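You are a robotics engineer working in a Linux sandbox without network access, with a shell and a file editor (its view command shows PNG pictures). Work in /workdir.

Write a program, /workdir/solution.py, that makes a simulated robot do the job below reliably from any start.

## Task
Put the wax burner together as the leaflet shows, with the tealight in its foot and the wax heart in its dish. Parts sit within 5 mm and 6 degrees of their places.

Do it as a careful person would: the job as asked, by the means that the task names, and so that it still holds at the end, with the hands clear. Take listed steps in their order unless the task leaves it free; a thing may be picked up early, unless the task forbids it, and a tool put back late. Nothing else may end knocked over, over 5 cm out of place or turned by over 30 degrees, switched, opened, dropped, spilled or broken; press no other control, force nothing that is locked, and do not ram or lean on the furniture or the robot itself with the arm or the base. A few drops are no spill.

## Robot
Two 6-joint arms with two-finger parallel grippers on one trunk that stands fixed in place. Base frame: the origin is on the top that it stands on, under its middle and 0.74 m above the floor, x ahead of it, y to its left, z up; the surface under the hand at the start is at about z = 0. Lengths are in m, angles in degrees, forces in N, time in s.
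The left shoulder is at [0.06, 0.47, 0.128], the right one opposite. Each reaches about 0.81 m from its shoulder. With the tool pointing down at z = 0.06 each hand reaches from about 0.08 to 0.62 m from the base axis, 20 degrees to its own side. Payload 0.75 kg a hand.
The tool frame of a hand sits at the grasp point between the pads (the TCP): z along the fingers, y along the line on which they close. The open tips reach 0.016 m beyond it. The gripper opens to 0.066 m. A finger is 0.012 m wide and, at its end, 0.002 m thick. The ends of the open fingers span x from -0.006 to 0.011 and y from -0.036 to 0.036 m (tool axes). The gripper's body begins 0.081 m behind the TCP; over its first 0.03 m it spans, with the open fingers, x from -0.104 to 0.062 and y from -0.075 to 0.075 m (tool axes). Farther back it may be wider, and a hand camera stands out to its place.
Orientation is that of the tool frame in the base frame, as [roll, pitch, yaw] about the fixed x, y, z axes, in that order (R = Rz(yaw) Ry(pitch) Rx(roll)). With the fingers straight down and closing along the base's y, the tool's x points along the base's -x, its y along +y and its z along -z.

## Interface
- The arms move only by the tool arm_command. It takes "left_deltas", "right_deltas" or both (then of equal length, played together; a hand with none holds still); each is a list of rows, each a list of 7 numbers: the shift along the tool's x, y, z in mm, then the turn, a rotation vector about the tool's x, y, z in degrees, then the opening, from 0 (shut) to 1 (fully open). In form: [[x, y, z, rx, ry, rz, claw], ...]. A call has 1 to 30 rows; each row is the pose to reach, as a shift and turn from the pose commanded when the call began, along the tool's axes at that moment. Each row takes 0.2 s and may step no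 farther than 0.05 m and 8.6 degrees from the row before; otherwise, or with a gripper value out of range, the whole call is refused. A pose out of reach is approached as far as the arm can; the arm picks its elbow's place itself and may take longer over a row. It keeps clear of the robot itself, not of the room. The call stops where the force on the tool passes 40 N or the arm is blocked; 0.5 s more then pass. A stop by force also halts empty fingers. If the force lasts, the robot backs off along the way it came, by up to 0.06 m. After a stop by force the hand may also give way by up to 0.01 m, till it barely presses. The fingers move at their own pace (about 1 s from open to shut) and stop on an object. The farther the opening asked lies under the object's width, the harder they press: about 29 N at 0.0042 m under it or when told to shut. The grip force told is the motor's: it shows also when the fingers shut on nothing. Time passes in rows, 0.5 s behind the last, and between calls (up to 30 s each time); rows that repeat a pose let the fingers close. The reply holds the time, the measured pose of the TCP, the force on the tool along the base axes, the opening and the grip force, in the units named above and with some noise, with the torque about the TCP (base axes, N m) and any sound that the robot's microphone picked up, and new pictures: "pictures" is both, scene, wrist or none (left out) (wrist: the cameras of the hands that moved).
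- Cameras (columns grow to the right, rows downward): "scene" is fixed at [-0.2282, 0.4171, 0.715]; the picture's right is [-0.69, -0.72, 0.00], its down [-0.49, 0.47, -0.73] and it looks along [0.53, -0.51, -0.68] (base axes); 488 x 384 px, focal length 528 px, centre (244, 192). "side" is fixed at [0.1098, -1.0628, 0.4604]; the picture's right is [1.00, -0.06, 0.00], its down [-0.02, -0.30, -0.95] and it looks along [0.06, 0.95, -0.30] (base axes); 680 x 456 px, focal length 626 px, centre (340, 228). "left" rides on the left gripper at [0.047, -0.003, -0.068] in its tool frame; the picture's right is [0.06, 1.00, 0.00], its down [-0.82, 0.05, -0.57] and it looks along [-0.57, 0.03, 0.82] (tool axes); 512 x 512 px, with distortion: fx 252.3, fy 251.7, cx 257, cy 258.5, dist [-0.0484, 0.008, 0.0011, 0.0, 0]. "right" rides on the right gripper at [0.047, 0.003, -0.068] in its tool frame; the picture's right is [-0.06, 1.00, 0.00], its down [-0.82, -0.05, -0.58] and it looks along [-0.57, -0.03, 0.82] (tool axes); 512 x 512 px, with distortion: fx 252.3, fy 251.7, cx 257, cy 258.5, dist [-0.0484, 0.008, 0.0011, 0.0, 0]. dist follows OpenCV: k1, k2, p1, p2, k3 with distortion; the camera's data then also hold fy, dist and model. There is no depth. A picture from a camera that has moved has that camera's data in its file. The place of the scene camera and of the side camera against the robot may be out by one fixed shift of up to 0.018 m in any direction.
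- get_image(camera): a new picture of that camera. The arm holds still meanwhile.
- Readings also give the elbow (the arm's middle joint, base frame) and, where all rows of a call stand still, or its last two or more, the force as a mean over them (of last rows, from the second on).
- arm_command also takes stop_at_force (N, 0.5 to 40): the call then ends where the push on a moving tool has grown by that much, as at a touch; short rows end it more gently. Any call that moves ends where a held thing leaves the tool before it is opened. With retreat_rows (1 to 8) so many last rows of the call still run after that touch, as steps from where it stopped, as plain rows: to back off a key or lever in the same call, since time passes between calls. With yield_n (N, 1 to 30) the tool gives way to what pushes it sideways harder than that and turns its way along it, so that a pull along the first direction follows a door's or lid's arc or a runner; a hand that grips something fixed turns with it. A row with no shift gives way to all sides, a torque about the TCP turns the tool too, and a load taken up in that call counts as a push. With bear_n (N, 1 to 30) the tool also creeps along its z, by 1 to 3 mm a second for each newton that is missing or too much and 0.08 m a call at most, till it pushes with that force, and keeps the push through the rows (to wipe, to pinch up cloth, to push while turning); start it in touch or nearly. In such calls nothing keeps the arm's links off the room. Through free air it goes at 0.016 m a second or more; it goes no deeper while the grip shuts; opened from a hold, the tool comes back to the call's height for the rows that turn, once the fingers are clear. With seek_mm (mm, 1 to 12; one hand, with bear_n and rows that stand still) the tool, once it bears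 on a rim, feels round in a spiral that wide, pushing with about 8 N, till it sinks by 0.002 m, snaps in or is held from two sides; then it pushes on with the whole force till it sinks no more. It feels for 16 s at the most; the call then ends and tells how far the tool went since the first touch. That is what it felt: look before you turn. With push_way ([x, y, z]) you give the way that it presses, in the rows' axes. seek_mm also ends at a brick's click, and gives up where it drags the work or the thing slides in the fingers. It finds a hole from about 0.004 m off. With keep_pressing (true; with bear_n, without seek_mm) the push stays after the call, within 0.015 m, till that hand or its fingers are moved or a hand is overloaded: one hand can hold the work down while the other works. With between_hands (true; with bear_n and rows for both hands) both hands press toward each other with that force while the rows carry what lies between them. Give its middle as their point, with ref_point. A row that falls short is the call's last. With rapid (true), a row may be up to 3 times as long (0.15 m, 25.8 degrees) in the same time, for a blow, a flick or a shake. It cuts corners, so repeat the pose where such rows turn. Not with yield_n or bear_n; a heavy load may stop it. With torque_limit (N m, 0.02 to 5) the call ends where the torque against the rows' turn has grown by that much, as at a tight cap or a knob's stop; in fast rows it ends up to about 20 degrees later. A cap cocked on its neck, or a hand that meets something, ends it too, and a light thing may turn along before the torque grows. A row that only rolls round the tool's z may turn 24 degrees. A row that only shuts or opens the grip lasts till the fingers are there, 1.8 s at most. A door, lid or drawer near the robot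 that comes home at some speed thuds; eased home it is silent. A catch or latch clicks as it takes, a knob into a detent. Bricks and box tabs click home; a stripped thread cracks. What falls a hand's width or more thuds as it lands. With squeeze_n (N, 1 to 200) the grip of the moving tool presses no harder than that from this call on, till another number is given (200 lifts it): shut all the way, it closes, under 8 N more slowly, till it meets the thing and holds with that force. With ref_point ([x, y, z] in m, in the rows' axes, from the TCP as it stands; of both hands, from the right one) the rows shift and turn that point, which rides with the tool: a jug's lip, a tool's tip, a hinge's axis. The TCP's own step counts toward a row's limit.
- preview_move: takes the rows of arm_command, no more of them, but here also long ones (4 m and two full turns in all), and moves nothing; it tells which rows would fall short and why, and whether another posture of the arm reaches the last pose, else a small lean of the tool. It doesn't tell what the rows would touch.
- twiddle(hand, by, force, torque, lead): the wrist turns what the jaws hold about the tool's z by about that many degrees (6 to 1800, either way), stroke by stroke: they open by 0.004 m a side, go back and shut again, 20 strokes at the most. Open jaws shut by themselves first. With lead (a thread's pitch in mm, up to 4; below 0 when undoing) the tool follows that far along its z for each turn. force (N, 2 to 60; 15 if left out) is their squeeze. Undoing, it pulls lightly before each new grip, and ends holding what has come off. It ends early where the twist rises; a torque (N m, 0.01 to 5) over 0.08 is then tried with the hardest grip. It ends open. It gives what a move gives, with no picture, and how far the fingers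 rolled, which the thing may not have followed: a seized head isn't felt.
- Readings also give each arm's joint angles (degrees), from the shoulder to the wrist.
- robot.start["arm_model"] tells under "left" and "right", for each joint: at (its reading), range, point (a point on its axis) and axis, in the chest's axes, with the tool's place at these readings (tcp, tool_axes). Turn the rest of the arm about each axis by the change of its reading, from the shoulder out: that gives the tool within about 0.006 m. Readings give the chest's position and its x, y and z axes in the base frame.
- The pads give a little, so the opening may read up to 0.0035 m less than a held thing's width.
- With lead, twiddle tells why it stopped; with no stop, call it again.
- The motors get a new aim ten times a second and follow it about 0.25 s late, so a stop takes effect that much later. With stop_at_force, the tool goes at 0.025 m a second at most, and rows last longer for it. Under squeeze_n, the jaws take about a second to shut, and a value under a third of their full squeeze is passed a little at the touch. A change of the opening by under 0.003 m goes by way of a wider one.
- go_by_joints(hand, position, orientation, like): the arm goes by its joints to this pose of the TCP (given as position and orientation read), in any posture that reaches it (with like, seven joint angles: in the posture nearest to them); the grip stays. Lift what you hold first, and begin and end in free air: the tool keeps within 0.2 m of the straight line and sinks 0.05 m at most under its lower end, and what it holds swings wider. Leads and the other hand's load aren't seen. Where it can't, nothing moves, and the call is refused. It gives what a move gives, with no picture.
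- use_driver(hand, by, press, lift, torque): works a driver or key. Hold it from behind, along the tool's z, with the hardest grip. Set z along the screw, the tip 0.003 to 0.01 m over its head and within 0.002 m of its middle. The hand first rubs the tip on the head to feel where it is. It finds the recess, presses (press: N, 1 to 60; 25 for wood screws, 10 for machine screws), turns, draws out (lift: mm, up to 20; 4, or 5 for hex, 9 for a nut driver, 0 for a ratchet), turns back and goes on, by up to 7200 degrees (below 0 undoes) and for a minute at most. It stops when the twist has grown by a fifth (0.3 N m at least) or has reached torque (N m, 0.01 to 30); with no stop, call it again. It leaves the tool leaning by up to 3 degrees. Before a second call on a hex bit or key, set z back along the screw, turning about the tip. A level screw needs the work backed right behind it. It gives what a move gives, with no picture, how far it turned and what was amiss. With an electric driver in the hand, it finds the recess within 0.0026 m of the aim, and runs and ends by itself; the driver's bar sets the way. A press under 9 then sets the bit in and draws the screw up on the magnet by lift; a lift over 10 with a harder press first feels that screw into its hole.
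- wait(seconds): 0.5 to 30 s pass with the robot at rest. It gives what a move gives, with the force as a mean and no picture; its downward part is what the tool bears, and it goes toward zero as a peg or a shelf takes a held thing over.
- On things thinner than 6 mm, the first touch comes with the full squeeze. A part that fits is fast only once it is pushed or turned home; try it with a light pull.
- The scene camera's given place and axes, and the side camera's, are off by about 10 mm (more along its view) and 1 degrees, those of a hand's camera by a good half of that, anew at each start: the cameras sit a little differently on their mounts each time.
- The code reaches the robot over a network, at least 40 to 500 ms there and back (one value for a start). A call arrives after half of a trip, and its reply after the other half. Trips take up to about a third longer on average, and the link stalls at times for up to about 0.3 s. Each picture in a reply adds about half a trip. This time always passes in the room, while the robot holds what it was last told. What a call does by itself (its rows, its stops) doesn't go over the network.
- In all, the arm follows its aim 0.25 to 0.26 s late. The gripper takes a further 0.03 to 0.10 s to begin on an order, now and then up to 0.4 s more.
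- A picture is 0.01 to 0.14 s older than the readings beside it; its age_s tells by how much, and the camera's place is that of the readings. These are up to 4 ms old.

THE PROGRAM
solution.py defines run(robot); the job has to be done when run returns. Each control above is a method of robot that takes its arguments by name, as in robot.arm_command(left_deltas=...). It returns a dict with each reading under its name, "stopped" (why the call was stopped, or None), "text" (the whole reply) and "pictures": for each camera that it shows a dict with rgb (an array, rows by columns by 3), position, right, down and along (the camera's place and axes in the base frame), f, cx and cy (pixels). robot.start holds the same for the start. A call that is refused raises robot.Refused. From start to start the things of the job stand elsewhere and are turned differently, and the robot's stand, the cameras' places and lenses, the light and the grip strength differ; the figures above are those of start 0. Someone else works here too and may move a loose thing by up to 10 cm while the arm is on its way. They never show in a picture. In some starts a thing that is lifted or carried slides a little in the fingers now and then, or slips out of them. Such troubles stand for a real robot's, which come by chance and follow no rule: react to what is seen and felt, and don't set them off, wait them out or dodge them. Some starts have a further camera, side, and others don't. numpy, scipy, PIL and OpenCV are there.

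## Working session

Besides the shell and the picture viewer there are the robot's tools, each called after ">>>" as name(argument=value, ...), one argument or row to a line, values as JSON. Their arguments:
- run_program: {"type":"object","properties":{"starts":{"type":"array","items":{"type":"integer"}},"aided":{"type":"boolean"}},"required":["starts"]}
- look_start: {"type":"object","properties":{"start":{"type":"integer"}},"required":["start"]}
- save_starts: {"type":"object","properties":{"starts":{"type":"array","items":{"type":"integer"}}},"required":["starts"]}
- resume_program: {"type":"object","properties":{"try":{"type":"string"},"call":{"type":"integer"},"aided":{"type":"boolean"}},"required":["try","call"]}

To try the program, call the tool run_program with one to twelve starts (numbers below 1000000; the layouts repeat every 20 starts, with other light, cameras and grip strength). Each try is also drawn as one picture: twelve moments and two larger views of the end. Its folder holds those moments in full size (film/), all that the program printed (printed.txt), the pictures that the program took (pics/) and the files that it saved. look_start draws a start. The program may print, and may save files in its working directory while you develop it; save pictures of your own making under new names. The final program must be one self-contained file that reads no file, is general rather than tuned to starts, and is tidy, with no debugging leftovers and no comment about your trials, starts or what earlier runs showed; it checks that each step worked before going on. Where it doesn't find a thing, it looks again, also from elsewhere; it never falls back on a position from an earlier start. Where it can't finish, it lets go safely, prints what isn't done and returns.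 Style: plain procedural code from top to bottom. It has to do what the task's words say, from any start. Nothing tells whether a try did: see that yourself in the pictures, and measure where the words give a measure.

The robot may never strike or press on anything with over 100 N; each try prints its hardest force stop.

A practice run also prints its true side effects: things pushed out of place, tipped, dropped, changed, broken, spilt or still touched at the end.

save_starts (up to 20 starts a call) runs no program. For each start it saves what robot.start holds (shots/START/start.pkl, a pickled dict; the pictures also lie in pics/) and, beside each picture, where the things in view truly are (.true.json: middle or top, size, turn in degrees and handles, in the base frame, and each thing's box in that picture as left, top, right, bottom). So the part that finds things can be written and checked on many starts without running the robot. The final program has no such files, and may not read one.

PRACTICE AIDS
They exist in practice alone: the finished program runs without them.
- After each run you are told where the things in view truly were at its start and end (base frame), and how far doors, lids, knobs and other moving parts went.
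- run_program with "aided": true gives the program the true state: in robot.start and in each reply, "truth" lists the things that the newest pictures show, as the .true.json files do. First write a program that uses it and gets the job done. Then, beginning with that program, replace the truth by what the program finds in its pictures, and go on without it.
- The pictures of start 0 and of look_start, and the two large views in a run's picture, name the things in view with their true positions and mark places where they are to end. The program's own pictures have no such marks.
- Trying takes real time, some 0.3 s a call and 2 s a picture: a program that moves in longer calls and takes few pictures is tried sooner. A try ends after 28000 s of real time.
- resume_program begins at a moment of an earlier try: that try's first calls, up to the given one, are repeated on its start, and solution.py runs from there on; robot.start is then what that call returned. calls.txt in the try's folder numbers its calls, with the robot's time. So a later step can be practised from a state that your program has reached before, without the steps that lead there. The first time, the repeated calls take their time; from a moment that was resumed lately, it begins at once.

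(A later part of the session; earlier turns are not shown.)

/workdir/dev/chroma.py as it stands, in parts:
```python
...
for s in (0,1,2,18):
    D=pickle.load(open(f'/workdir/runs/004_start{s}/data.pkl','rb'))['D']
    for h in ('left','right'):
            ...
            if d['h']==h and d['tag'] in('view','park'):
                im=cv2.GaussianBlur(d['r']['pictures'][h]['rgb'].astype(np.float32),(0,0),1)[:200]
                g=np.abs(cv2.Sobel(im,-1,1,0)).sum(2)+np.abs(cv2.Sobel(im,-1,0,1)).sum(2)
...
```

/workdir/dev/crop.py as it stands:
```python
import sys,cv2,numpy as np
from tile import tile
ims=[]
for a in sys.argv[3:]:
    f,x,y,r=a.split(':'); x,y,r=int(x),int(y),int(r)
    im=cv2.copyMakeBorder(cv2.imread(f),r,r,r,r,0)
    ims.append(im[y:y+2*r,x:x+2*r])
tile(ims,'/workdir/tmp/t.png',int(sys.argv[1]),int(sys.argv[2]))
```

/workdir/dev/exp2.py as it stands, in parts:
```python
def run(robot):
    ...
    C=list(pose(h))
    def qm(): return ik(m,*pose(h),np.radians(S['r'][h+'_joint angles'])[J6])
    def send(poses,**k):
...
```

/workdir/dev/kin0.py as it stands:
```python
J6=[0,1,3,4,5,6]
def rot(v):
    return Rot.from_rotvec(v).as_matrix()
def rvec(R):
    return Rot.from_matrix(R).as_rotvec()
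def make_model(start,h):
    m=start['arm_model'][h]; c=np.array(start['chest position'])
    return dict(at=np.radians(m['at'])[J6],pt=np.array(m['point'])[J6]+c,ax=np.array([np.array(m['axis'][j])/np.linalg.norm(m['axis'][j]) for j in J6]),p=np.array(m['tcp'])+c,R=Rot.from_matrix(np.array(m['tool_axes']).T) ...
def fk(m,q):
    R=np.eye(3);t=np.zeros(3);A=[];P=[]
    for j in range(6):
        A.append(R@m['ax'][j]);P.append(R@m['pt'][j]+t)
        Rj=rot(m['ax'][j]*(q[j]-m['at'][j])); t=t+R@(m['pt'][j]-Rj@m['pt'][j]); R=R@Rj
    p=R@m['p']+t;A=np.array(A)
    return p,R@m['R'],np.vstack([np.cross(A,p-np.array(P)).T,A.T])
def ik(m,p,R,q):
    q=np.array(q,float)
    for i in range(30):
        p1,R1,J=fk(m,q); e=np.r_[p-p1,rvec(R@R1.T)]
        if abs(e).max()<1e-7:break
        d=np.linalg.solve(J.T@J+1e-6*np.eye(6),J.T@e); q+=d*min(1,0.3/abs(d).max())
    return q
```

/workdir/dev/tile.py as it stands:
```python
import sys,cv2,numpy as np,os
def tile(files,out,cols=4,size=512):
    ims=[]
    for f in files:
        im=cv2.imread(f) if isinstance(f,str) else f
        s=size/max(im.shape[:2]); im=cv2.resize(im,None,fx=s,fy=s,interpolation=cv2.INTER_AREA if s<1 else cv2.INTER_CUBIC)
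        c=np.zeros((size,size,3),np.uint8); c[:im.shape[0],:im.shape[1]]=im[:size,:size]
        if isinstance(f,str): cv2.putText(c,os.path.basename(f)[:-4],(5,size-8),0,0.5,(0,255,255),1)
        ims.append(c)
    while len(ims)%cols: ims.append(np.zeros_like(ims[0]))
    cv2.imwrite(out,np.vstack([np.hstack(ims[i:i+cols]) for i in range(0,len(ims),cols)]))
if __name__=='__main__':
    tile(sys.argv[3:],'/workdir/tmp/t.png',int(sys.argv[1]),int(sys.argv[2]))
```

View /workdir/tmp/t.png

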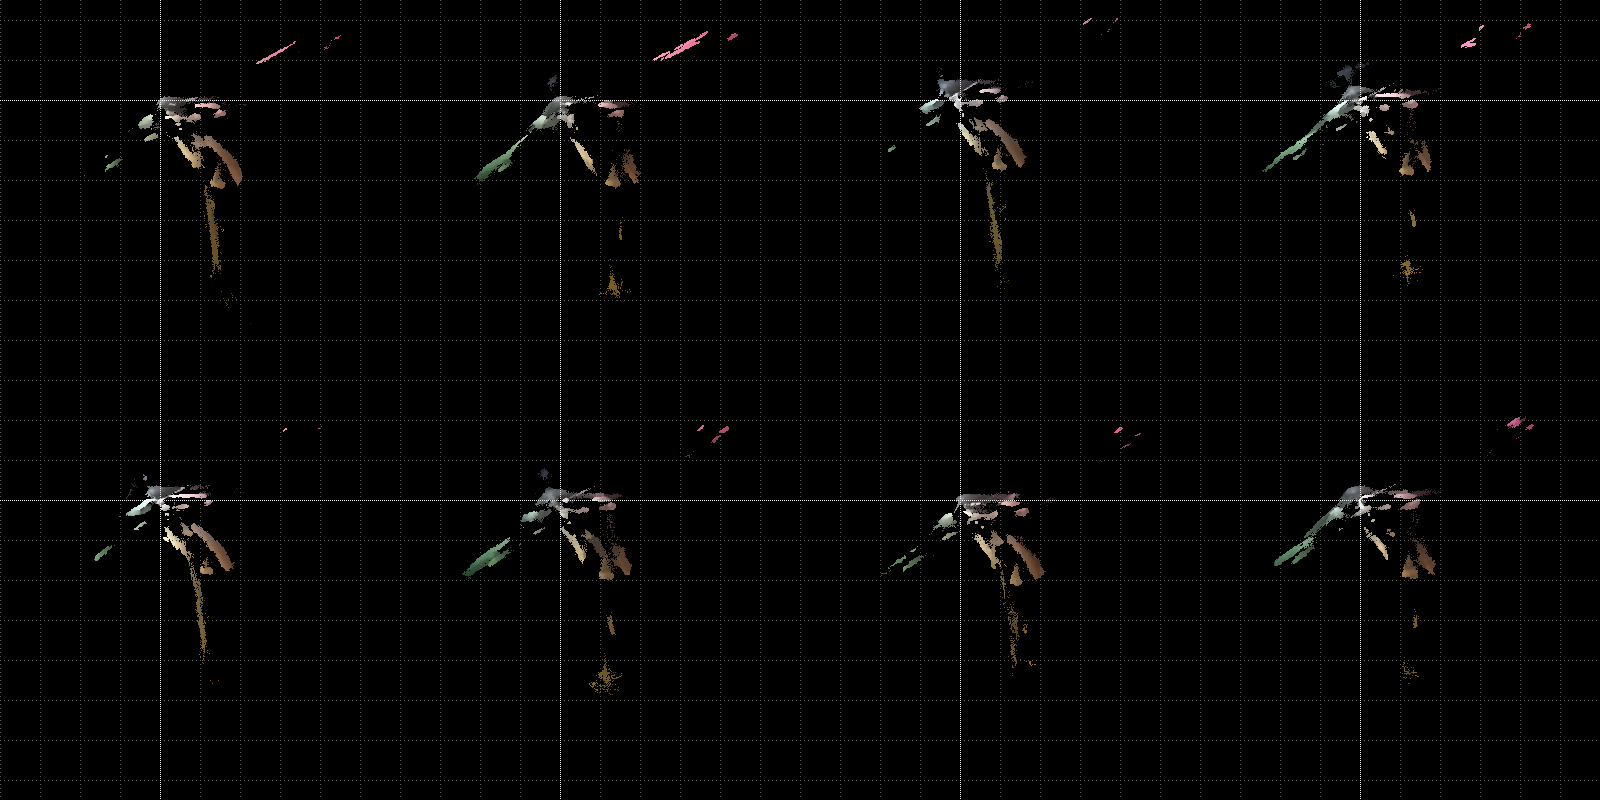

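```bash
cd /workdir; cat > dev/vis0.py <<'E'
import numpy as np, cv2, pickle
from scipy.spatial.transform import Rotation as Rot
def rot(v): return cv2.Rodrigues(np.asarray(v,float))[0]
def rvec(R): return Rot.from_matrix(R).as_rotvec()
def frame(R,p):
    T=np.eye(4);T[:3,:3]=R;T[:3,3]=p;return T
def cam_of(p):
    R=Rot.from_matrix(np.array([p['right'],p['down'],p['along']]).T).as_matrix()
    return frame(R,p['position'])
def lens_of(p): return np.array([p['f'],p['fy'],p['cx'],p['cy'],*p['dist'][:4]])
def project(T,K,P):
    c=(np.asarray(P)-T[:3,3])@T[:3,:3]
    z=np.maximum(c[...,2],1e-4); x=np.clip(c[...,0]/z,-3,3); y=np.clip(c[...,1]/z,-3,3)
    r=x*x+y*y; k=1+K[4]*r+K[5]*r*r
    return np.stack([K[0]*(x*k+2*K[6]*x*y+K[7]*(r+2*x*x))+K[2],K[1]*(y*k+K[6]*(r+2*y*y)+2*K[7]*x*y)+K[3]],-1)
def rays(T,K,uv):
    n=cv2.undistortPoints(np.asarray(uv,float).reshape(-1,1,2),np.array([[K[0],0,K[2]],[0,K[1],K[3]],[0,0,1]]),K[4:]).reshape(-1,2)
    d=np.c_[n,np.ones(len(n))]@T[:3,:3].T
    return d/np.linalg.norm(d,axis=1)[:,None]
def lab(c,cast=(0,0)):
    L=np.log(c+4); return c.mean(-1),L[...,0]-L[...,1]-cast[0],L[...,2]-L[...,1]-cast[1]
def edges(img,uv,n,reach,accept,cast=(0,0)):
    t=np.arange(-reach-2.5,reach+2.51,0.5); tang=n[:,::-1]*[1,-1]
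    xy=(uv[:,None]+n[:,None]*t[None,:,None])
    prof=sum(cv2.remap(img,(xy+s*tang[:,None]).astype(np.float32),None,cv2.INTER_CUBIC,borderMode=cv2.BORDER_REPLICATE) for s in(-0.8,0,0.8)).clip(0)/3
    g=np.linalg.norm(prof[:,6:-2]-prof[:,2:-6],axis=2)
    a,b,c=g[:,:-2],g[:,1:-1],g[:,2:]; t=t[5:-5]
    sc=b*((b>=a)&(b>c)&(b>8))*accept(lab(prof[:,1:-9],cast),lab(prof[:,9:-1],cast))*(1-0.5*(t/reach)**2)
    k=sc.argmax(1); i=np.arange(len(k)); a,b,c=a[i,k],b[i,k],c[i,k]
    off=t[k]+0.25*(c-a)/np.maximum(2*b-a-c,1e-6)
    hit=uv+n*off[:,None]
    return hit,(sc[i,k]>0)&(hit.min(1)>4)&(hit.max(1)<507)
pink=lambda c:(c[0]>60)&(c[1]>0.08)&(c[1]<0.42)&(c[2]>-0.14)&(c[2]<0.14)
mat=lambda c:(c[0]>45)&(abs(c[1])<0.14)&(c[2]>-0.09)&(c[2]<0.2)
rim=lambda c:(c[0]>80)&(c[1]>0.0)&(c[1]<0.25)&(c[2]<-0.1)&(c[2]>-0.45)
wood=lambda c:(c[0]>30)&(c[1]>0.15)&(c[2]<-0.08)&(c[2]>-0.5)&(c[1]+c[2]>-0.1)
brass=lambda c:(c[0]>35)&(c[1]>0.05)&(c[2]<-0.38)&(c[1]+c[2]<-0.2)
table=lambda c:(c[0]>60)&(c[1]<-0.03)&(c[1]>-0.25)&(c[2]<0.02)&(c[2]>-0.2)
def circle(c,r,n):
    a=np.arange(n)*2*np.pi/n; N=np.c_[np.cos(a),np.sin(a),0*a]
    return c+r*N,N,np.c_[-N[:,1],N[:,0],0*a]
def line(a,b,N,n):
    a,b=np.array(a),np.array(b)
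    return np.linspace(a,b,n),np.tile(np.array(N,float),(n,1)),np.tile((b-a)/np.linalg.norm(b-a),(n,1))
def normals(T,K,P,N,Tg):
    uv=project(T,K,P); t=project(T,K,P+1e-4*Tg)-uv; o=project(T,K,P+1e-4*N)-uv
    n=t[:,::-1]*[1,-1]; n/=np.linalg.norm(n,axis=1)[:,None]+1e-12
    return uv,n*np.sign((n*o).sum(1))[:,None]
def nudge(T,x):
    return frame(rot(x[3:6])@T[:3,:3],T[:3,3]+x[:3])
E
cat > dev/ba.py <<'E'
from vis0 import *
from scipy.optimize import least_squares
from tile import tile
G0=dict(fs=61.8,fc=61,hR=46,hr=6.4,rr=21,mx=126,my=296,mz=9,bx=130,by=300,bz=8.5,kr=12,kz=26,ro=56,ri=33,rhR=46,rhr=4)
def model(G):
    g={k:v/1000 for k,v in G.items()}; M={}
    c=np.array([0,0,0.031])
    M['fs']=circle(c,g['fs'],120)+(lambda i,o:pink(i)&mat(o)&(i[1]-o[1]>0.06),)
    M['fc']=circle(c,g['fc'],120)+(lambda i,o:pink(i)&pink(o)&(i[0]>o[0]),)
    for k in range(3):
        a=np.radians(120*k); M['h%d'%k]=circle(c+g['hR']*np.array([np.cos(a),np.sin(a),0]),g['hr'],20)+(lambda i,o:pink(o)&(i[0]<0.9*o[0]),)
        a+=np.radians(30); M['rh%d'%k]=circle(c+[.05,.185,0]+g['rhR']*np.array([np.cos(a),np.sin(a),0]),g['rhr'],12)+(lambda i,o:wood(o)&(i[0]<0.9*o[0]),)
        M['k%d'%k]=circle(np.array([-.07,.13+.055*k,g['kz']]),g['kr'],20)+(lambda i,o:(i[0]>o[0]*1.1)&(i[2]>-0.2)&(o[2]>-0.2)&(o[0]>45),)
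    M['rr']=circle(c,g['rr'],40)+(lambda i,o:pink(o)&(i[0]<0.9*o[0]),)
    M['ro']=circle(c+[.05,.185,0],g['ro'],80)+(lambda i,o:wood(i)&mat(o),)
    M['ri']=circle(c+[.05,.185,0],g['ri'],50)+(lambda i,o:wood(o)&(i[1]<0.14),)
    for nm,x,y,z,acc in(('m',g['mx'],g['my'],g['mz'],lambda i,o:mat(i)&rim(o)),('b',g['bx'],g['by'],g['bz'],lambda i,o:rim(i)&table(o))):
        for s in(1,-1):
            M[f'{nm}x{s}']=line([s*x,-.28,z],[s*x,.28,z],[s,0,0],70)+(acc,)
            M[f'{nm}y{s}']=line([-.11,s*y,z],[.11,s*y,z],[0,s,0],28)+(acc,)
    return M
def match(v,M,reach):
    O={}
    for k,(P,N,Tg,acc) in M.items():
        uv,n=normals(v['T'],v['K'],P,N,Tg)
        d=v['T'][:3,3]-P; fac=(d*N).sum(1)/np.linalg.norm(d,axis=1)
        ok=(uv.min(1)>3)&(uv.max(1)<508)
        if k in('fs','ro') or k[0]=='b': ok&=fac<-0.02
        if k=='fc': ok&=fac>0.15
        if k=='ri': ok&=fac>0.02
        i=np.nonzero(ok)[0]
        if len(i)==0: continue
        hit,g=edges(v['img'],uv[i],n[i],reach,acc)
        hi=hit.round().astype(int).clip(0,511); g&=~v['fing'][hi[:,1],hi[:,0]]
        if g.any(): O[k]=(i[g],hit[g],n[i][g])
    return O
def resid(T,K,M,O):
    return ((project(T,K,np.vstack([M[k][0][o[0]] for k,o in O.items()]))-np.vstack([o[1] for o in O.values()]))*np.vstack([o[2] for o in O.values()])).sum(1)
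def init(v):
    c=lab(cv2.GaussianBlur(v['img'],(0,0),1))
    m=cv2.morphologyEx((pink(c)&(c[0]>110)).astype(np.uint8),cv2.MORPH_OPEN,np.ones((3,3)))
    t=np.zeros((512,512),np.float32); P=circle(np.array([0,0,.031]),.062,40)[0]
    pad=200; t=np.zeros((912,912),np.float32)
    for r,w in((.08,-1),(.062,1),(.02,-2)): cv2.fillPoly(t,[(project(v['T'],v['K'],circle(np.array([0,0,.031]),r,40)[0])+pad).round().astype(np.int32)],w)
    mm=np.pad((m-0.3).astype(np.float32)*~v['fing'],pad+60)
    s=cv2.matchTemplate(mm,t,cv2.TM_CCORR); y,x=np.unravel_index(s.argmax(),s.shape)
    u=project(v['T'],v['K'],[0,0,.031]).clip(0,511); a,b=rays(v['T'],v['K'],[u+[x-60,y-60],u])
    v['T']=nudge(v['T'],np.r_[0,0,0,np.cross(a,b)])
def fit(v,M,reaches):
    for reach in reaches:
        v['O']=match(v,M,reach)
        s=least_squares(lambda x:np.r_[resid(nudge(v['T'],x),v['K'],M,v['O']),(v['T'][:3,3]+x[:3]-v['T0'][:3,3])*30],np.zeros(6),loss='cauchy',f_scale=reach/6,x_scale=0.01,max_nfev=10)
        v['T']=nudge(v['T'],s.x)
    r=resid(v['T'],v['K'],M,v['O']); v['n']=(abs(r)<0.7).sum(); v['med']=np.median(abs(r))
if __name__=='__main__':
    V=[];M=model(G0)
    for s in(0,1,2,18):
        dd=pickle.load(open(f'/workdir/runs/004_start{s}/data.pkl','rb'))
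        for d in dd['D']:
            if d['tag'] not in('view','same'): continue
            p=d['r']['pictures'][d['h']]; T=cam_of(p); T[:3,3]-=dd['F']
            img=p['rgb'].astype(np.float32)
            dark=cv2.morphologyEx((img.max(2)<55).astype(np.uint8),cv2.MORPH_OPEN,np.ones((5,5))); dark[:180]=0
            v=dict(s=s,h=d['h'],img=img,T=T,T0=T,K=lens_of(p),K0=lens_of(p),fing=cv2.dilate(dark,np.ones((9,9)))>0,F=dd['F'],q=d['r'][d['h']+'_joint angles'],tag=d['tag'])
            init(v); fit(v,M,(12,8,5,3,2)); V.append(v)
    print([(v['n'].item(),round(float(v['med']),2)) for v in V[::6]])
    G=dict(G0); keys=list(G); cams=sorted({(v['s'],v['h']) for v in V}); KK={c:np.zeros(4) for c in cams}
    def kk(K,x): return K*np.r_[1+x[0],1+x[0],np.ones(6)]+np.r_[0,0,x[1]*250,x[2]*250,x[3],0,0,0]
    for it in range(6):
        n=len(keys)+4*len(cams); H=np.eye(n)*1e-3; b=np.zeros(n); M=model(G); Ms=[model({**G,k:G[k]+0.01}) for k in keys]
        for v in V:
            c=(v['s'],v['h']); v['K']=kk(v['K0'],KK[c]); fit(v,M,(3,2) if it<3 else (1.5,))
            if v['n']<100 or v['med']>0.6: continue
            r=resid(v['T'],v['K'],M,v['O']); w=1/np.sqrt(1+(r/0.3)**2)
            A=np.array([(resid(nudge(v['T'],e*1e-6),v['K'],M,v['O'])-r)/1e-6 for e in np.eye(6)]).T*w[:,None]
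            B=np.zeros((len(r),n))
            for j,m in enumerate(Ms): B[:,j]=(resid(v['T'],v['K'],m,v['O'])-r)/0.01
            for j,e in enumerate(np.eye(4)): B[:,len(keys)+4*cams.index(c)+j]=(resid(v['T'],kk(v['K0'],KK[c]+e*1e-6),M,v['O'])-r)/1e-6
            B*=w[:,None]; Q=np.linalg.qr(A)[0]; B-=Q@(Q.T@B); H+=B.T@B; b-=B.T@(r*w)
        x=np.linalg.solve(H,b)
        for j,k in enumerate(keys): G[k]+=x[j]
        for j,c in enumerate(cams): KK[c]+=x[len(keys)+4*j:][:4]
        print(np.median([v['med'] for v in V]).round(3),sum(v['n']>=100 and v['med']<0.6 for v in V),len(V))
    print({k:round(float(v),2) for k,v in G.items()})
    for c in cams: print(c,(KK[c]*[1,250,250,1]).round(4))
    ims=[]
    for v in V[1::30]:
        im=cv2.resize(v['img'][...,::-1].astype(np.uint8),None,fx=2,fy=2,interpolation=cv2.INTER_CUBIC)
        r=resid(v['T'],v['K'],M,v['O'])
        for u,e in zip(np.vstack([o[1] for o in v['O'].values()]),r): cv2.circle(im,tuple((u*2+.5).round().astype(int)),2,(0,255,0) if abs(e)<.5 else (0,0,255),-1)
        ims.append(im)
    tile(ims,'/workdir/tmp/t.png',3,600)
    for v in V: v.pop('img');v.pop('fing')
    pickle.dump(V,open('/workdir/tmp/ba.pkl','wb'))
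E
export OMP_NUM_THREADS=1; time python3 dev/ba.py
```

```text
[(272, 0.23), (370, 0.26), (354, 0.18), (377, 0.22), (413, 0.22), (438, 0.28), (413, 0.26), (435, 0.25), (205, 0.21), (209, 0.16), (334, 0.3), (384, 0.28), (293, 0.24), (309, 0.23), (371, 0.28), (231, 0.22), (251, 0.24), (407, 0.27), (328, 0.33), (331, 0.21), (329, 0.29), (180, 0.22), (225, 0.27), (218, 0.24), (138, 0.22), (358, 0.35), (293, 0.2), (346, 0.19), (258, 0.22), (353, 0.22)]
0.234 176 176
0.173 176 176
0.143 176 176
0.131 176 176
0.127 176 176
0.124 176 176
{'fs': 61.83, 'fc': 62.02, 'hR': 46.11, 'hr': 6.01, 'rr': 20.56, 'mx': 125.94, 'my': 296.23, 'mz': 9.42, 'bx': 129.63, 'by': 299.67, 'bz': 9.04, 'kr': 12.83, 'kz': 25.88, 'ro': 55.86, 'ri': 34.2, 'rhR': 45.98, 'rhr': 3.69}
(0, 'left') [ 2.200e-03 -4.139e-01 -1.884e-01  1.000e-04]
(0, 'right') [-5.000e-04 -7.500e-01 -5.719e-01  1.000e-04]
(1, 'left') [ 2.400e-03 -3.917e-01 -1.434e-01  2.000e-04]
(1, 'right') [-0.0032 -0.8267 -1.528   0.    ]
(2, 'left') [ 0.0017 -0.3676 -0.2518  0.0005]
(2, 'right') [-3.600e-03 -7.731e-01 -1.318e+00  2.000e-04]
(18, 'left') [ 2.500e-03 -3.892e-01 -4.511e-01  3.000e-04]
(18, 'right') [ 2.000e-04 -7.611e-01  2.810e-02 -0.000e+00]
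real	0m56.008s
user	0m54.054s
sys	0m1.872s
```

View /workdir/tmp/t.png

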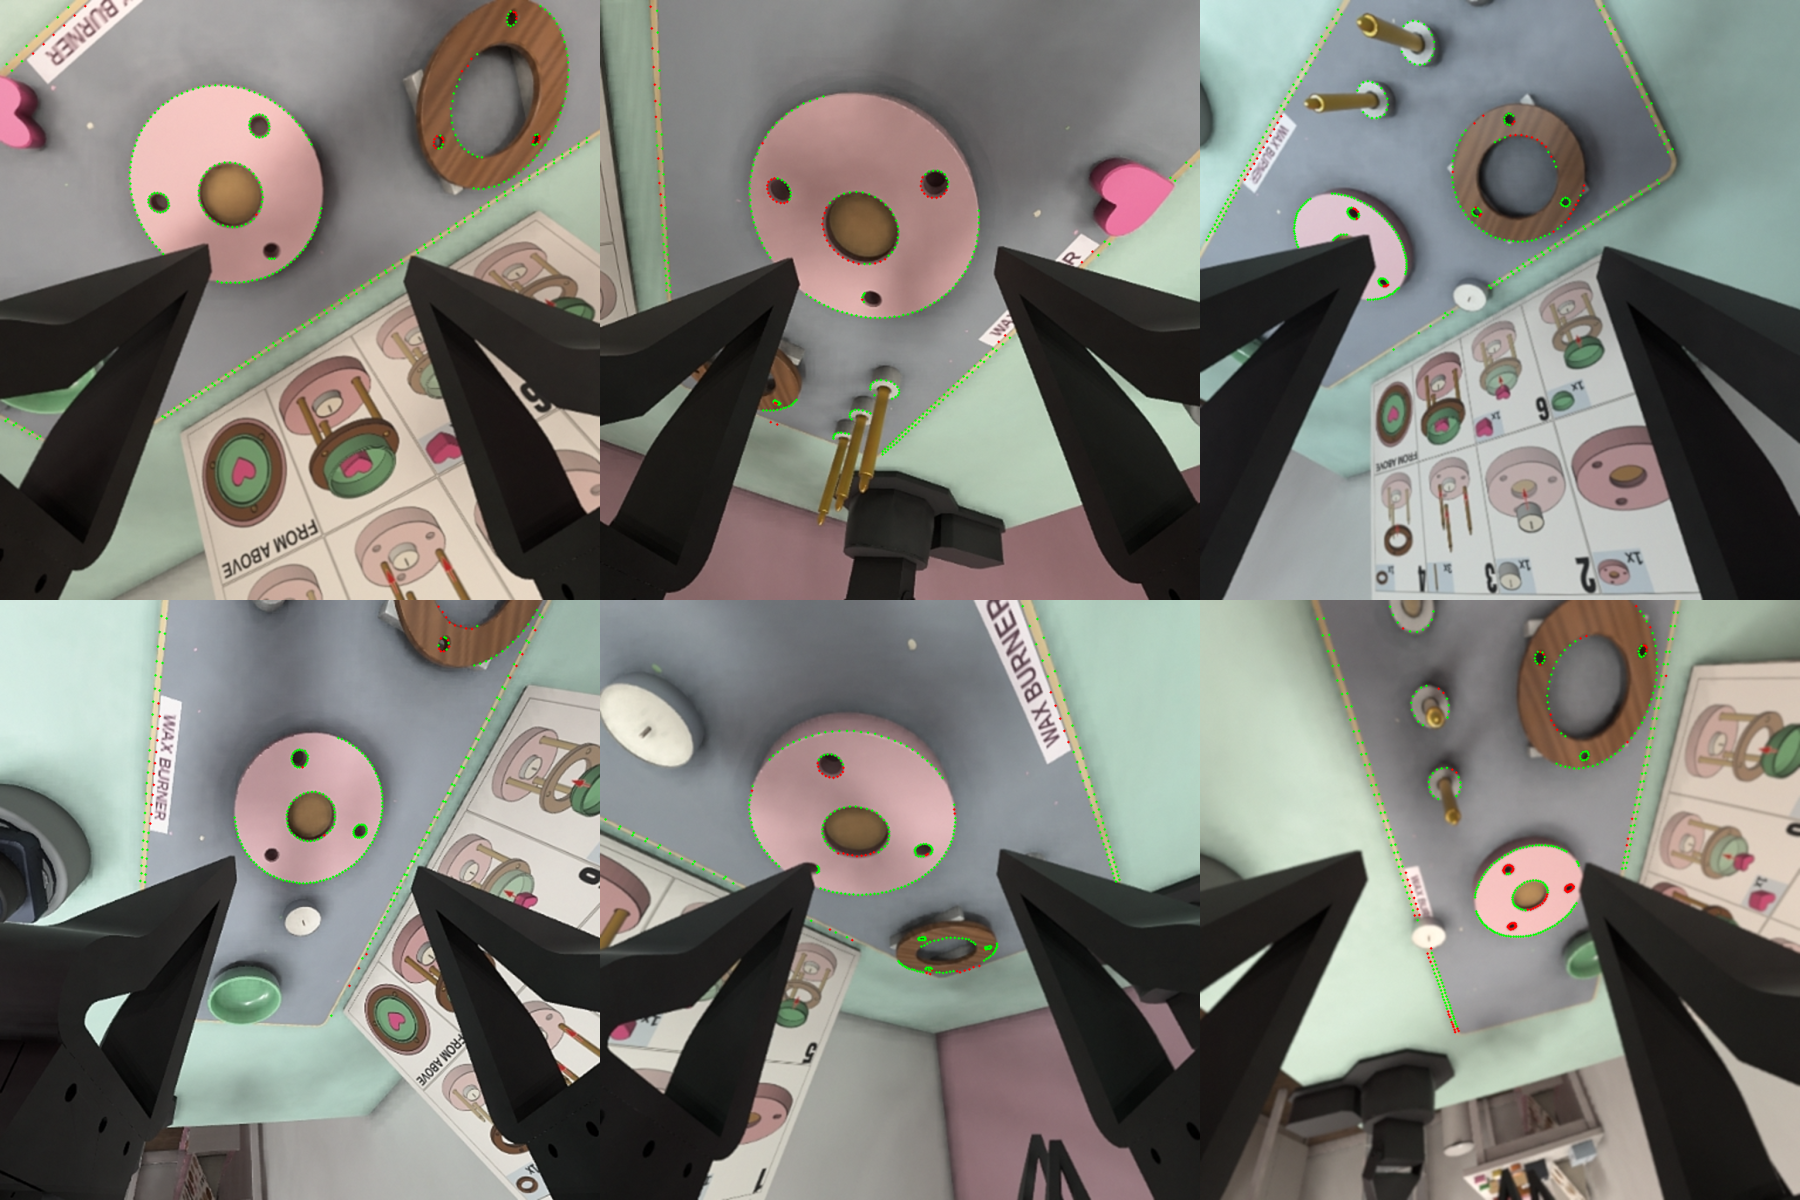

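```bash
cd /workdir; export OMP_NUM_THREADS=1
sed -i "s/p\['cx'\],p\['cy'\],\*/p['cx']-.5,p['cy']-.5,*/" dev/vis0.py
sed -i "s/        x=np.linalg.solve(H,b)/        H[len(keys):,len(keys):]+=np.eye(4*len(cams))*1e14; x=np.linalg.solve(H,b)/" dev/ba.py; python3 dev/ba.py | sed -n 7,8p
cat > dev/kinfit.py <<'E'
from vis0 import *
exec(open('/workdir/dev/kin0.py').read())
from scipy.optimize import least_squares
np.set_printoptions(suppress=True,linewidth=200,precision=2)
V=pickle.load(open('/workdir/tmp/ba.pkl','rb'))
def grav(m,q):
    p,R,J=fk(m,q); w=p-R[:,2]*0.12
    Jw=J[:3]+np.cross(J[3:].T,w-p).T
    return -Jw[2]
for s in(0,1,2,18):
    dd=pickle.load(open(f'/workdir/runs/004_start{s}/data.pkl','rb'))
    for h in('left','right'):
        m=make_model(dd['start'],h); vs=[v for v in V if v['s']==s and v['h']==h]
        qs=[np.radians(v['q'])[J6] for v in vs]
        def F(q): p,R,_=fk(m,q); return frame(R,p-dd['F'])
        X=[np.linalg.inv(F(q))@v['T0'] for q,v in zip(qs,vs)]
        X0=frame(Rot.from_matrix([x[:3,:3] for x in X]).mean().as_matrix(),np.mean([x[:3,3] for x in X],0))
        if s==0: print('mount',X0[:3,3]*1000,'sd',np.std([x[:3,3] for x in X],0)*1000,np.degrees(np.std([rvec(X0[:3,:3].T@x[:3,:3]) for x in X],0)))
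        qs=[ik(m,(v['T0']@np.linalg.inv(X0))[:3,3]+dd['F'],(v['T0']@np.linalg.inv(X0))[:3,:3],q) for q,v in zip(qs,vs)]
        gs=[grav(m,q) for q in qs]; ds=[np.zeros(6)]
        for a,b in zip(qs,qs[1:]): ds.append(np.clip(ds[-1]+(b-a)/0.01,-1,1))
        for mode in range(4):
            def res(x,prior=True):
                r=[]
                for q,g,d,v in list(zip(qs,gs,ds,vs))[1:]:
                    T=F(q+x[:6]+(mode>0)*x[12:18]*g+(mode>1)*x[18:24]*np.tanh(g/0.01)+(mode>2)*x[24:30]*d)@nudge(X0,x[6:12])
                    r.append(np.r_[(T[:3,3]-v['T'][:3,3])*1000,rvec(T[:3,:3]@v['T'][:3,:3].T)*200])
                return np.r_[np.ravel(r),x*10] if prior else np.array(r)
            x=least_squares(res,np.zeros(30),max_nfev=6).x; r=res(x,0)
            if mode==0: r0=res(x*0,0); print(s,h,'raw',r0.mean(0)/[1,1,1,3.49,3.49,3.49],r0.std(0)/[1,1,1,3.49,3.49,3.49])
            print('  ',mode,'rms',r.std(0)/[1,1,1,3.49,3.49,3.49],end='\n' if mode==3 else '')
        print('     off',np.degrees(x[:6]),'mnt',x[6:9]*1000,np.degrees(x[9:12]),'sag',np.degrees(x[13:17]),'play',np.degrees(x[19:23]),'dir',np.degrees(x[24:30]))
E
python3 dev/kinfit.py | sed 's/  */ /g'
```

```text
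0.125 176 176
{'fs': 61.84, 'fc': 62.03, 'hR': 46.12, 'hr': 6.01, 'rr': 20.57, 'mx': 126.0, 'my': 296.28, 'mz': 9.37, 'bx': 129.69, 'by': 299.73, 'bz': 8.99, 'kr': 12.83, 'kz': 25.9, 'ro': 55.87, 'ri': 34.2, 'rhR': 45.98, 'rhr': 3.68}
mount [ 47.32 -2.94 -67.66] sd [0.21 0.33 0.27] [0.04 0.04 0.04]
0 left raw [-0.89 -0.15 -2.28 -3.56 2.17 0.89] [1.21 1.73 1.97 0.35 0.57 0.36]
 0 rms [0.61 0.74 0.99 0.08 0.1 0.06] 1 rms [0.62 0.67 0.39 0.13 0.1 0.06] 2 rms [0.6 0.65 0.36 0.11 0.12 0.06] 3 rms [0.6 0.59 0.37 0.1 0.12 0.05]
 off [ 0.76 0.99 -1.24 -3.91 1.35 0.08] mnt [ 1.53 -2.89 -6.36] [ 0.2 0.22 -0.07] sag [-1.69 5.61 -0.16 -0.19] play [ 0.99 -1.24 -0.13 -0.1 ] dir [-0.03 0.02 0.03 0. 0.02 -0.02]
mount [ 47.17 3.07 -66.88] sd [0.28 0.32 0.29] [0.04 0.04 0.04]
0 right raw [-2.95 5.51 -5.14 0.3 -1.04 -3.9 ] [0.89 0.52 0.62 0.65 0.48 0.21]
 0 rms [0.73 0.46 0.32 0.08 0.08 0.07] 1 rms [0.74 0.45 0.3 0.08 0.08 0.07] 2 rms [0.74 0.44 0.3 0.08 0.08 0.07] 3 rms [0.71 0.46 0.31 0.09 0.08 0.07]
 off [-0.73 -0.24 0.04 1.47 0.68 -2.43] mnt [ 1.49 -1.37 -1.85] [-0.37 0.48 -2.43] sag [ 0.22 -0.67 -0.24 -0.49] play [-0.24 0.04 -0.03 0.05] dir [ 0.02 -0.01 -0.01 -0.01 -0.01 0.01]
1 left raw [-6.12 2.42 4.99 0.15 -1.35 -1.68] [2.02 2.22 1.26 0.11 0.29 0.12]
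 0 rms [0.5 0.37 0.21 0.09 0.06 0.04] 1 rms [0.48 0.34 0.19 0.08 0.07 0.04] 2 rms [0.47 0.34 0.19 0.08 0.07 0.04] 3 rms [0.46 0.31 0.22 0.08 0.07 0.04]
 off [-0.54 0.03 0.38 1.24 0.16 0.51] mnt [-6.1 4.46 6.08] [-0.05 0.33 -0.52] sag [-0.53 -2.15 0.07 0.35] play [ 0.03 0.38 0.02 -0.02] dir [-0.02 0.02 0.01 0.01 0. -0.01]
1 right raw [-6.42 -0.68 -0.91 -0.16 -0.38 -2.79] [0.88 2.4 0.75 0.48 0.41 0.19]
 0 rms [0.49 0.2 0.24 0.04 0.07 0.03] 1 rms [0.49 0.19 0.22 0.05 0.07 0.03] 2 rms [0.49 0.19 0.22 0.05 0.07 0.03] 3 rms [0.48 0.19 0.21 0.04 0.07 0.02]
 off [-0.34 -0.07 -0.18 0.94 0.51 -1.67] mnt [-3.01 -5.08 1.73] [-0.14 -0.17 -1.66] sag [ 0.15 0.17 -0.12 -0.11] play [-0.07 -0.18 -0.03 -0.02] dir [-0. -0. -0.01 -0.01 -0. -0.02]
2 left raw [ 7.1 -14.37 -18.63 -2.16 -0.51 1.48] [4.15 6.44 3.88 0.27 0.56 0.2 ]
 0 rms [1.26 1.41 0.97 0.18 0.25 0.06] 1 rms [1.04 1.23 0.51 0.23 0.24 0.08] 2 rms [1.02 1.22 0.5 0.21 0.24 0.09] 3 rms [0.99 1.17 0.5 0.21 0.25 0.1 ]
 off [-1.15 1.08 0.09 -0.33 1.7 -1.31] mnt [ 15.06 -7.39 -22.57] [-0.16 -0.35 1.33] sag [-3.76 -0.86 0.12 1.07] play [ 1.08 0.09 -0.1 -0.13] dir [-0.06 0.01 0.01 0.01 0.04 -0.02]
2 right raw [ 6.21 5.54 -6.45 -2.09 -1.09 0.6 ] [2.78 1.33 0.74 0.13 0.23 0.29]
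 0 rms [0.38 0.56 0.49 0.09 0.09 0.03] 1 rms [0.34 0.55 0.29 0.12 0.08 0.03] 2 rms [0.34 0.54 0.29 0.12 0.08 0.03] 3 rms [0.32 0.5 0.29 0.13 0.08 0.03]
 off [ 0.07 -0.26 0.85 1.18 -1.77 0.36] mnt [ 6.86 -0.56 -9.95] [-0.25 -0.21 0.36] sag [ 0.45 -3.28 0.19 1.02] play [-0.26 0.85 0.07 -0.1 ] dir [ 0.02 -0. -0.02 0.05 -0.01 -0.02]
18 left raw [-10.09 -3.83 5.4 -1.66 -0.28 0.47] [2.49 3.69 1.47 0.13 0.24 0.16]
 0 rms [0.56 0.65 0.44 0.1 0.06 0.06] 1 rms [0.47 0.71 0.28 0.1 0.05 0.06] 2 rms [0.45 0.7 0.29 0.11 0.05 0.05] 3 rms [0.47 0.65 0.28 0.11 0.05 0.06]
 off [-0.32 0.59 -0.66 -0.23 1.77 -0.45] mnt [0.1 8.32 5.13] [-0.15 -0.01 0.43] sag [-0.8 1.15 -0.18 -1.24] play [ 0.59 -0.66 -0.01 0.01] dir [-0.03 -0.01 -0. 0.02 -0.01 0.01]
18 right raw [ 5.95 2.55 -4.96 0.12 0.86 1.94] [2.16 2.4 1.1 0.6 0.49 0.19]
 0 rms [0.26 0.26 0.26 0.08 0.05 0.06] 1 rms [0.26 0.25 0.23 0.08 0.04 0.07] 2 rms [0.28 0.24 0.23 0.08 0.04 0.07] 3 rms [0.27 0.24 0.22 0.07 0.04 0.07]
 off [ 0.51 -0.11 0.17 -1.06 -0.42 1.35] mnt [ 6.51 0.04 -4.55] [0.42 0.34 1.35] sag [-0.19 -1.1 -0.31 0.97] play [-0.11 0.17 0.06 -0.03] dir [-0. 0. -0.01 0.01 -0.03 -0.01]
```

```bash
cd /workdir; export OMP_NUM_THREADS=1; sed -e 's/T=F(q+x\[:6\]+(mode>0)\*x\[12:18\]\*g+(mode>1)\*x\[18:24\]\*np.tanh(g\/0.01)+(mode>2)\*x\[24:30\]\*d)/T=frame(rot(x[21:24]*(mode>2)),x[18:21]*(mode>0))@F(q+x[:6]+(mode>1)*x[12:18]*g)/' -e "s/'play',np.degrees(x\[19:23\]),'dir',np.degrees(x\[24:30\])/'base',x[18:21]*1000,np.degrees(x[21:24])/" dev/kinfit.py > dev/kinfit2.py; python3 dev/kinfit2.py | grep -v "raw\|mount" | sed 's/  */ /g'
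P=runs/004_start1/pics; python3 dev/crop.py 3 480 $P/002_right.png:160:235:50 $P/001_left.png:360:235:50  $P/049_right.png:265:240:50
```

```text
 0 rms [0.61 0.74 0.99 0.08 0.1 0.06] 1 rms [0.27 0.32 0.33 0.1 0.07 0.06] 2 rms [0.26 0.32 0.28 0.09 0.07 0.06] 3 rms [0.25 0.26 0.19 0.06 0.06 0.05]
 off [ 0.6 0.8 0.36 -3.55 0.98 0.31] mnt [ 1.66 -2.57 -3.91] [ 0.25 0.21 -0.3 ] sag [-0.56 0.32 0.09 -0.52] base [ 2.42 -3.66 3.68] [ 0.12 -0.45 -0.62]
 0 rms [0.73 0.46 0.32 0.08 0.08 0.07] 1 rms [0.17 0.25 0.23 0.04 0.06 0.03] 2 rms [0.17 0.23 0.22 0.04 0.06 0.03] 3 rms [0.13 0.18 0.19 0.03 0.06 0.02]
 off [-0.21 -0.32 0.2 1.23 0.27 -2.22] mnt [ 1.31 -0.05 -2. ] [-0.23 0.45 -2.22] sag [ 0.16 -0.01 0.21 0.18] base [ 3.22 -1.96 2.54] [ 0.11 0.27 -0.09]
 0 rms [0.5 0.37 0.21 0.09 0.06 0.04] 1 rms [0.18 0.26 0.19 0.07 0.04 0.04] 2 rms [0.17 0.27 0.18 0.06 0.03 0.04] 3 rms [0.18 0.22 0.13 0.05 0.03 0.04]
 off [-0.15 -0.05 -0.14 1.06 0.01 0.67] mnt [-6.42 3.7 8.28] [-0.1 0.36 -0.68] sag [-0.03 1.02 -0.02 -0.45] base [1.54 1.49 3.23] [-0.12 0.2 0.09]
 0 rms [0.49 0.2 0.24 0.04 0.07 0.03] 1 rms [0.38 0.21 0.2 0.04 0.06 0.03] 2 rms [0.38 0.21 0.18 0.04 0.06 0.03] 3 rms [0.34 0.18 0.14 0.04 0.06 0.02]
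 off [-0.12 -0.37 -0.45 0.77 0.51 -1.61] mnt [-3.4 -4.68 1.66] [-0.08 -0.19 -1.6 ] sag [ 0.1 0.2 -0.74 -0.52] base [ 0.41 -1.76 -3.04] [-0.25 0.32 -0.09]
 0 rms [1.26 1.41 0.97 0.18 0.25 0.06] 1 rms [0.27 0.29 0.26 0.05 0.08 0.04] 2 rms [0.25 0.31 0.23 0.06 0.07 0.04] 3 rms [0.23 0.24 0.11 0.04 0.06 0.05]
 off [ 0.06 0.05 0.16 -0.53 2.31 -0.59] mnt [ 14.51 -9.8 -16.2 ] [-0.27 -0.36 0.61] sag [ 0.09 0.65 0.08 -0.12] base [ 8.3 -0.79 4.68] [-0.35 0.16 -0.23]
 0 rms [0.38 0.56 0.49 0.09 0.09 0.03] 1 rms [0.18 0.16 0.14 0.04 0.06 0.02] 2 rms [0.18 0.17 0.14 0.04 0.06 0.02] 3 rms [0.16 0.18 0.14 0.04 0.05 0.02]
 off [-0.13 -0.26 0.46 1.24 -2.06 0.17] mnt [ 6.28 -1.14 -7.11] [-0.33 -0.11 0.18] sag [-0.12 -0.06 -0.23 0.4 ] base [-2.74 -3.13 0.59] [-0.31 0.07 -0.19]
 0 rms [0.56 0.65 0.44 0.1 0.06 0.06] 1 rms [0.26 0.24 0.26 0.08 0.05 0.03] 2 rms [0.26 0.24 0.25 0.07 0.05 0.03] 3 rms [0.24 0.25 0.19 0.06 0.05 0.03]
 off [ 0.02 0.83 -0.35 -0.11 1.5 -0.2 ] mnt [0.42 8.02 6.31] [-0.19 -0.03 0.18] sag [-0.39 0.06 -0.07 -0.19] base [4.24 0.09 3.54] [-0.05 -0.23 -0.15]
 0 rms [0.26 0.26 0.26 0.08 0.05 0.06] 1 rms [0.21 0.24 0.24 0.09 0.04 0.04] 2 rms [0.22 0.24 0.23 0.08 0.04 0.04] 3 rms [0.15 0.17 0.14 0.03 0.03 0.04]
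 off [ 0.22 -0.36 0.12 -1.27 -0.68 1.28] mnt [ 6.61 -0. -4.01] [0.45 0.31 1.28] sag [-0.13 -0.26 0.46 0.86] base [-4.15 0.72 -0.51] [-0.13 0.43 0.11]
```

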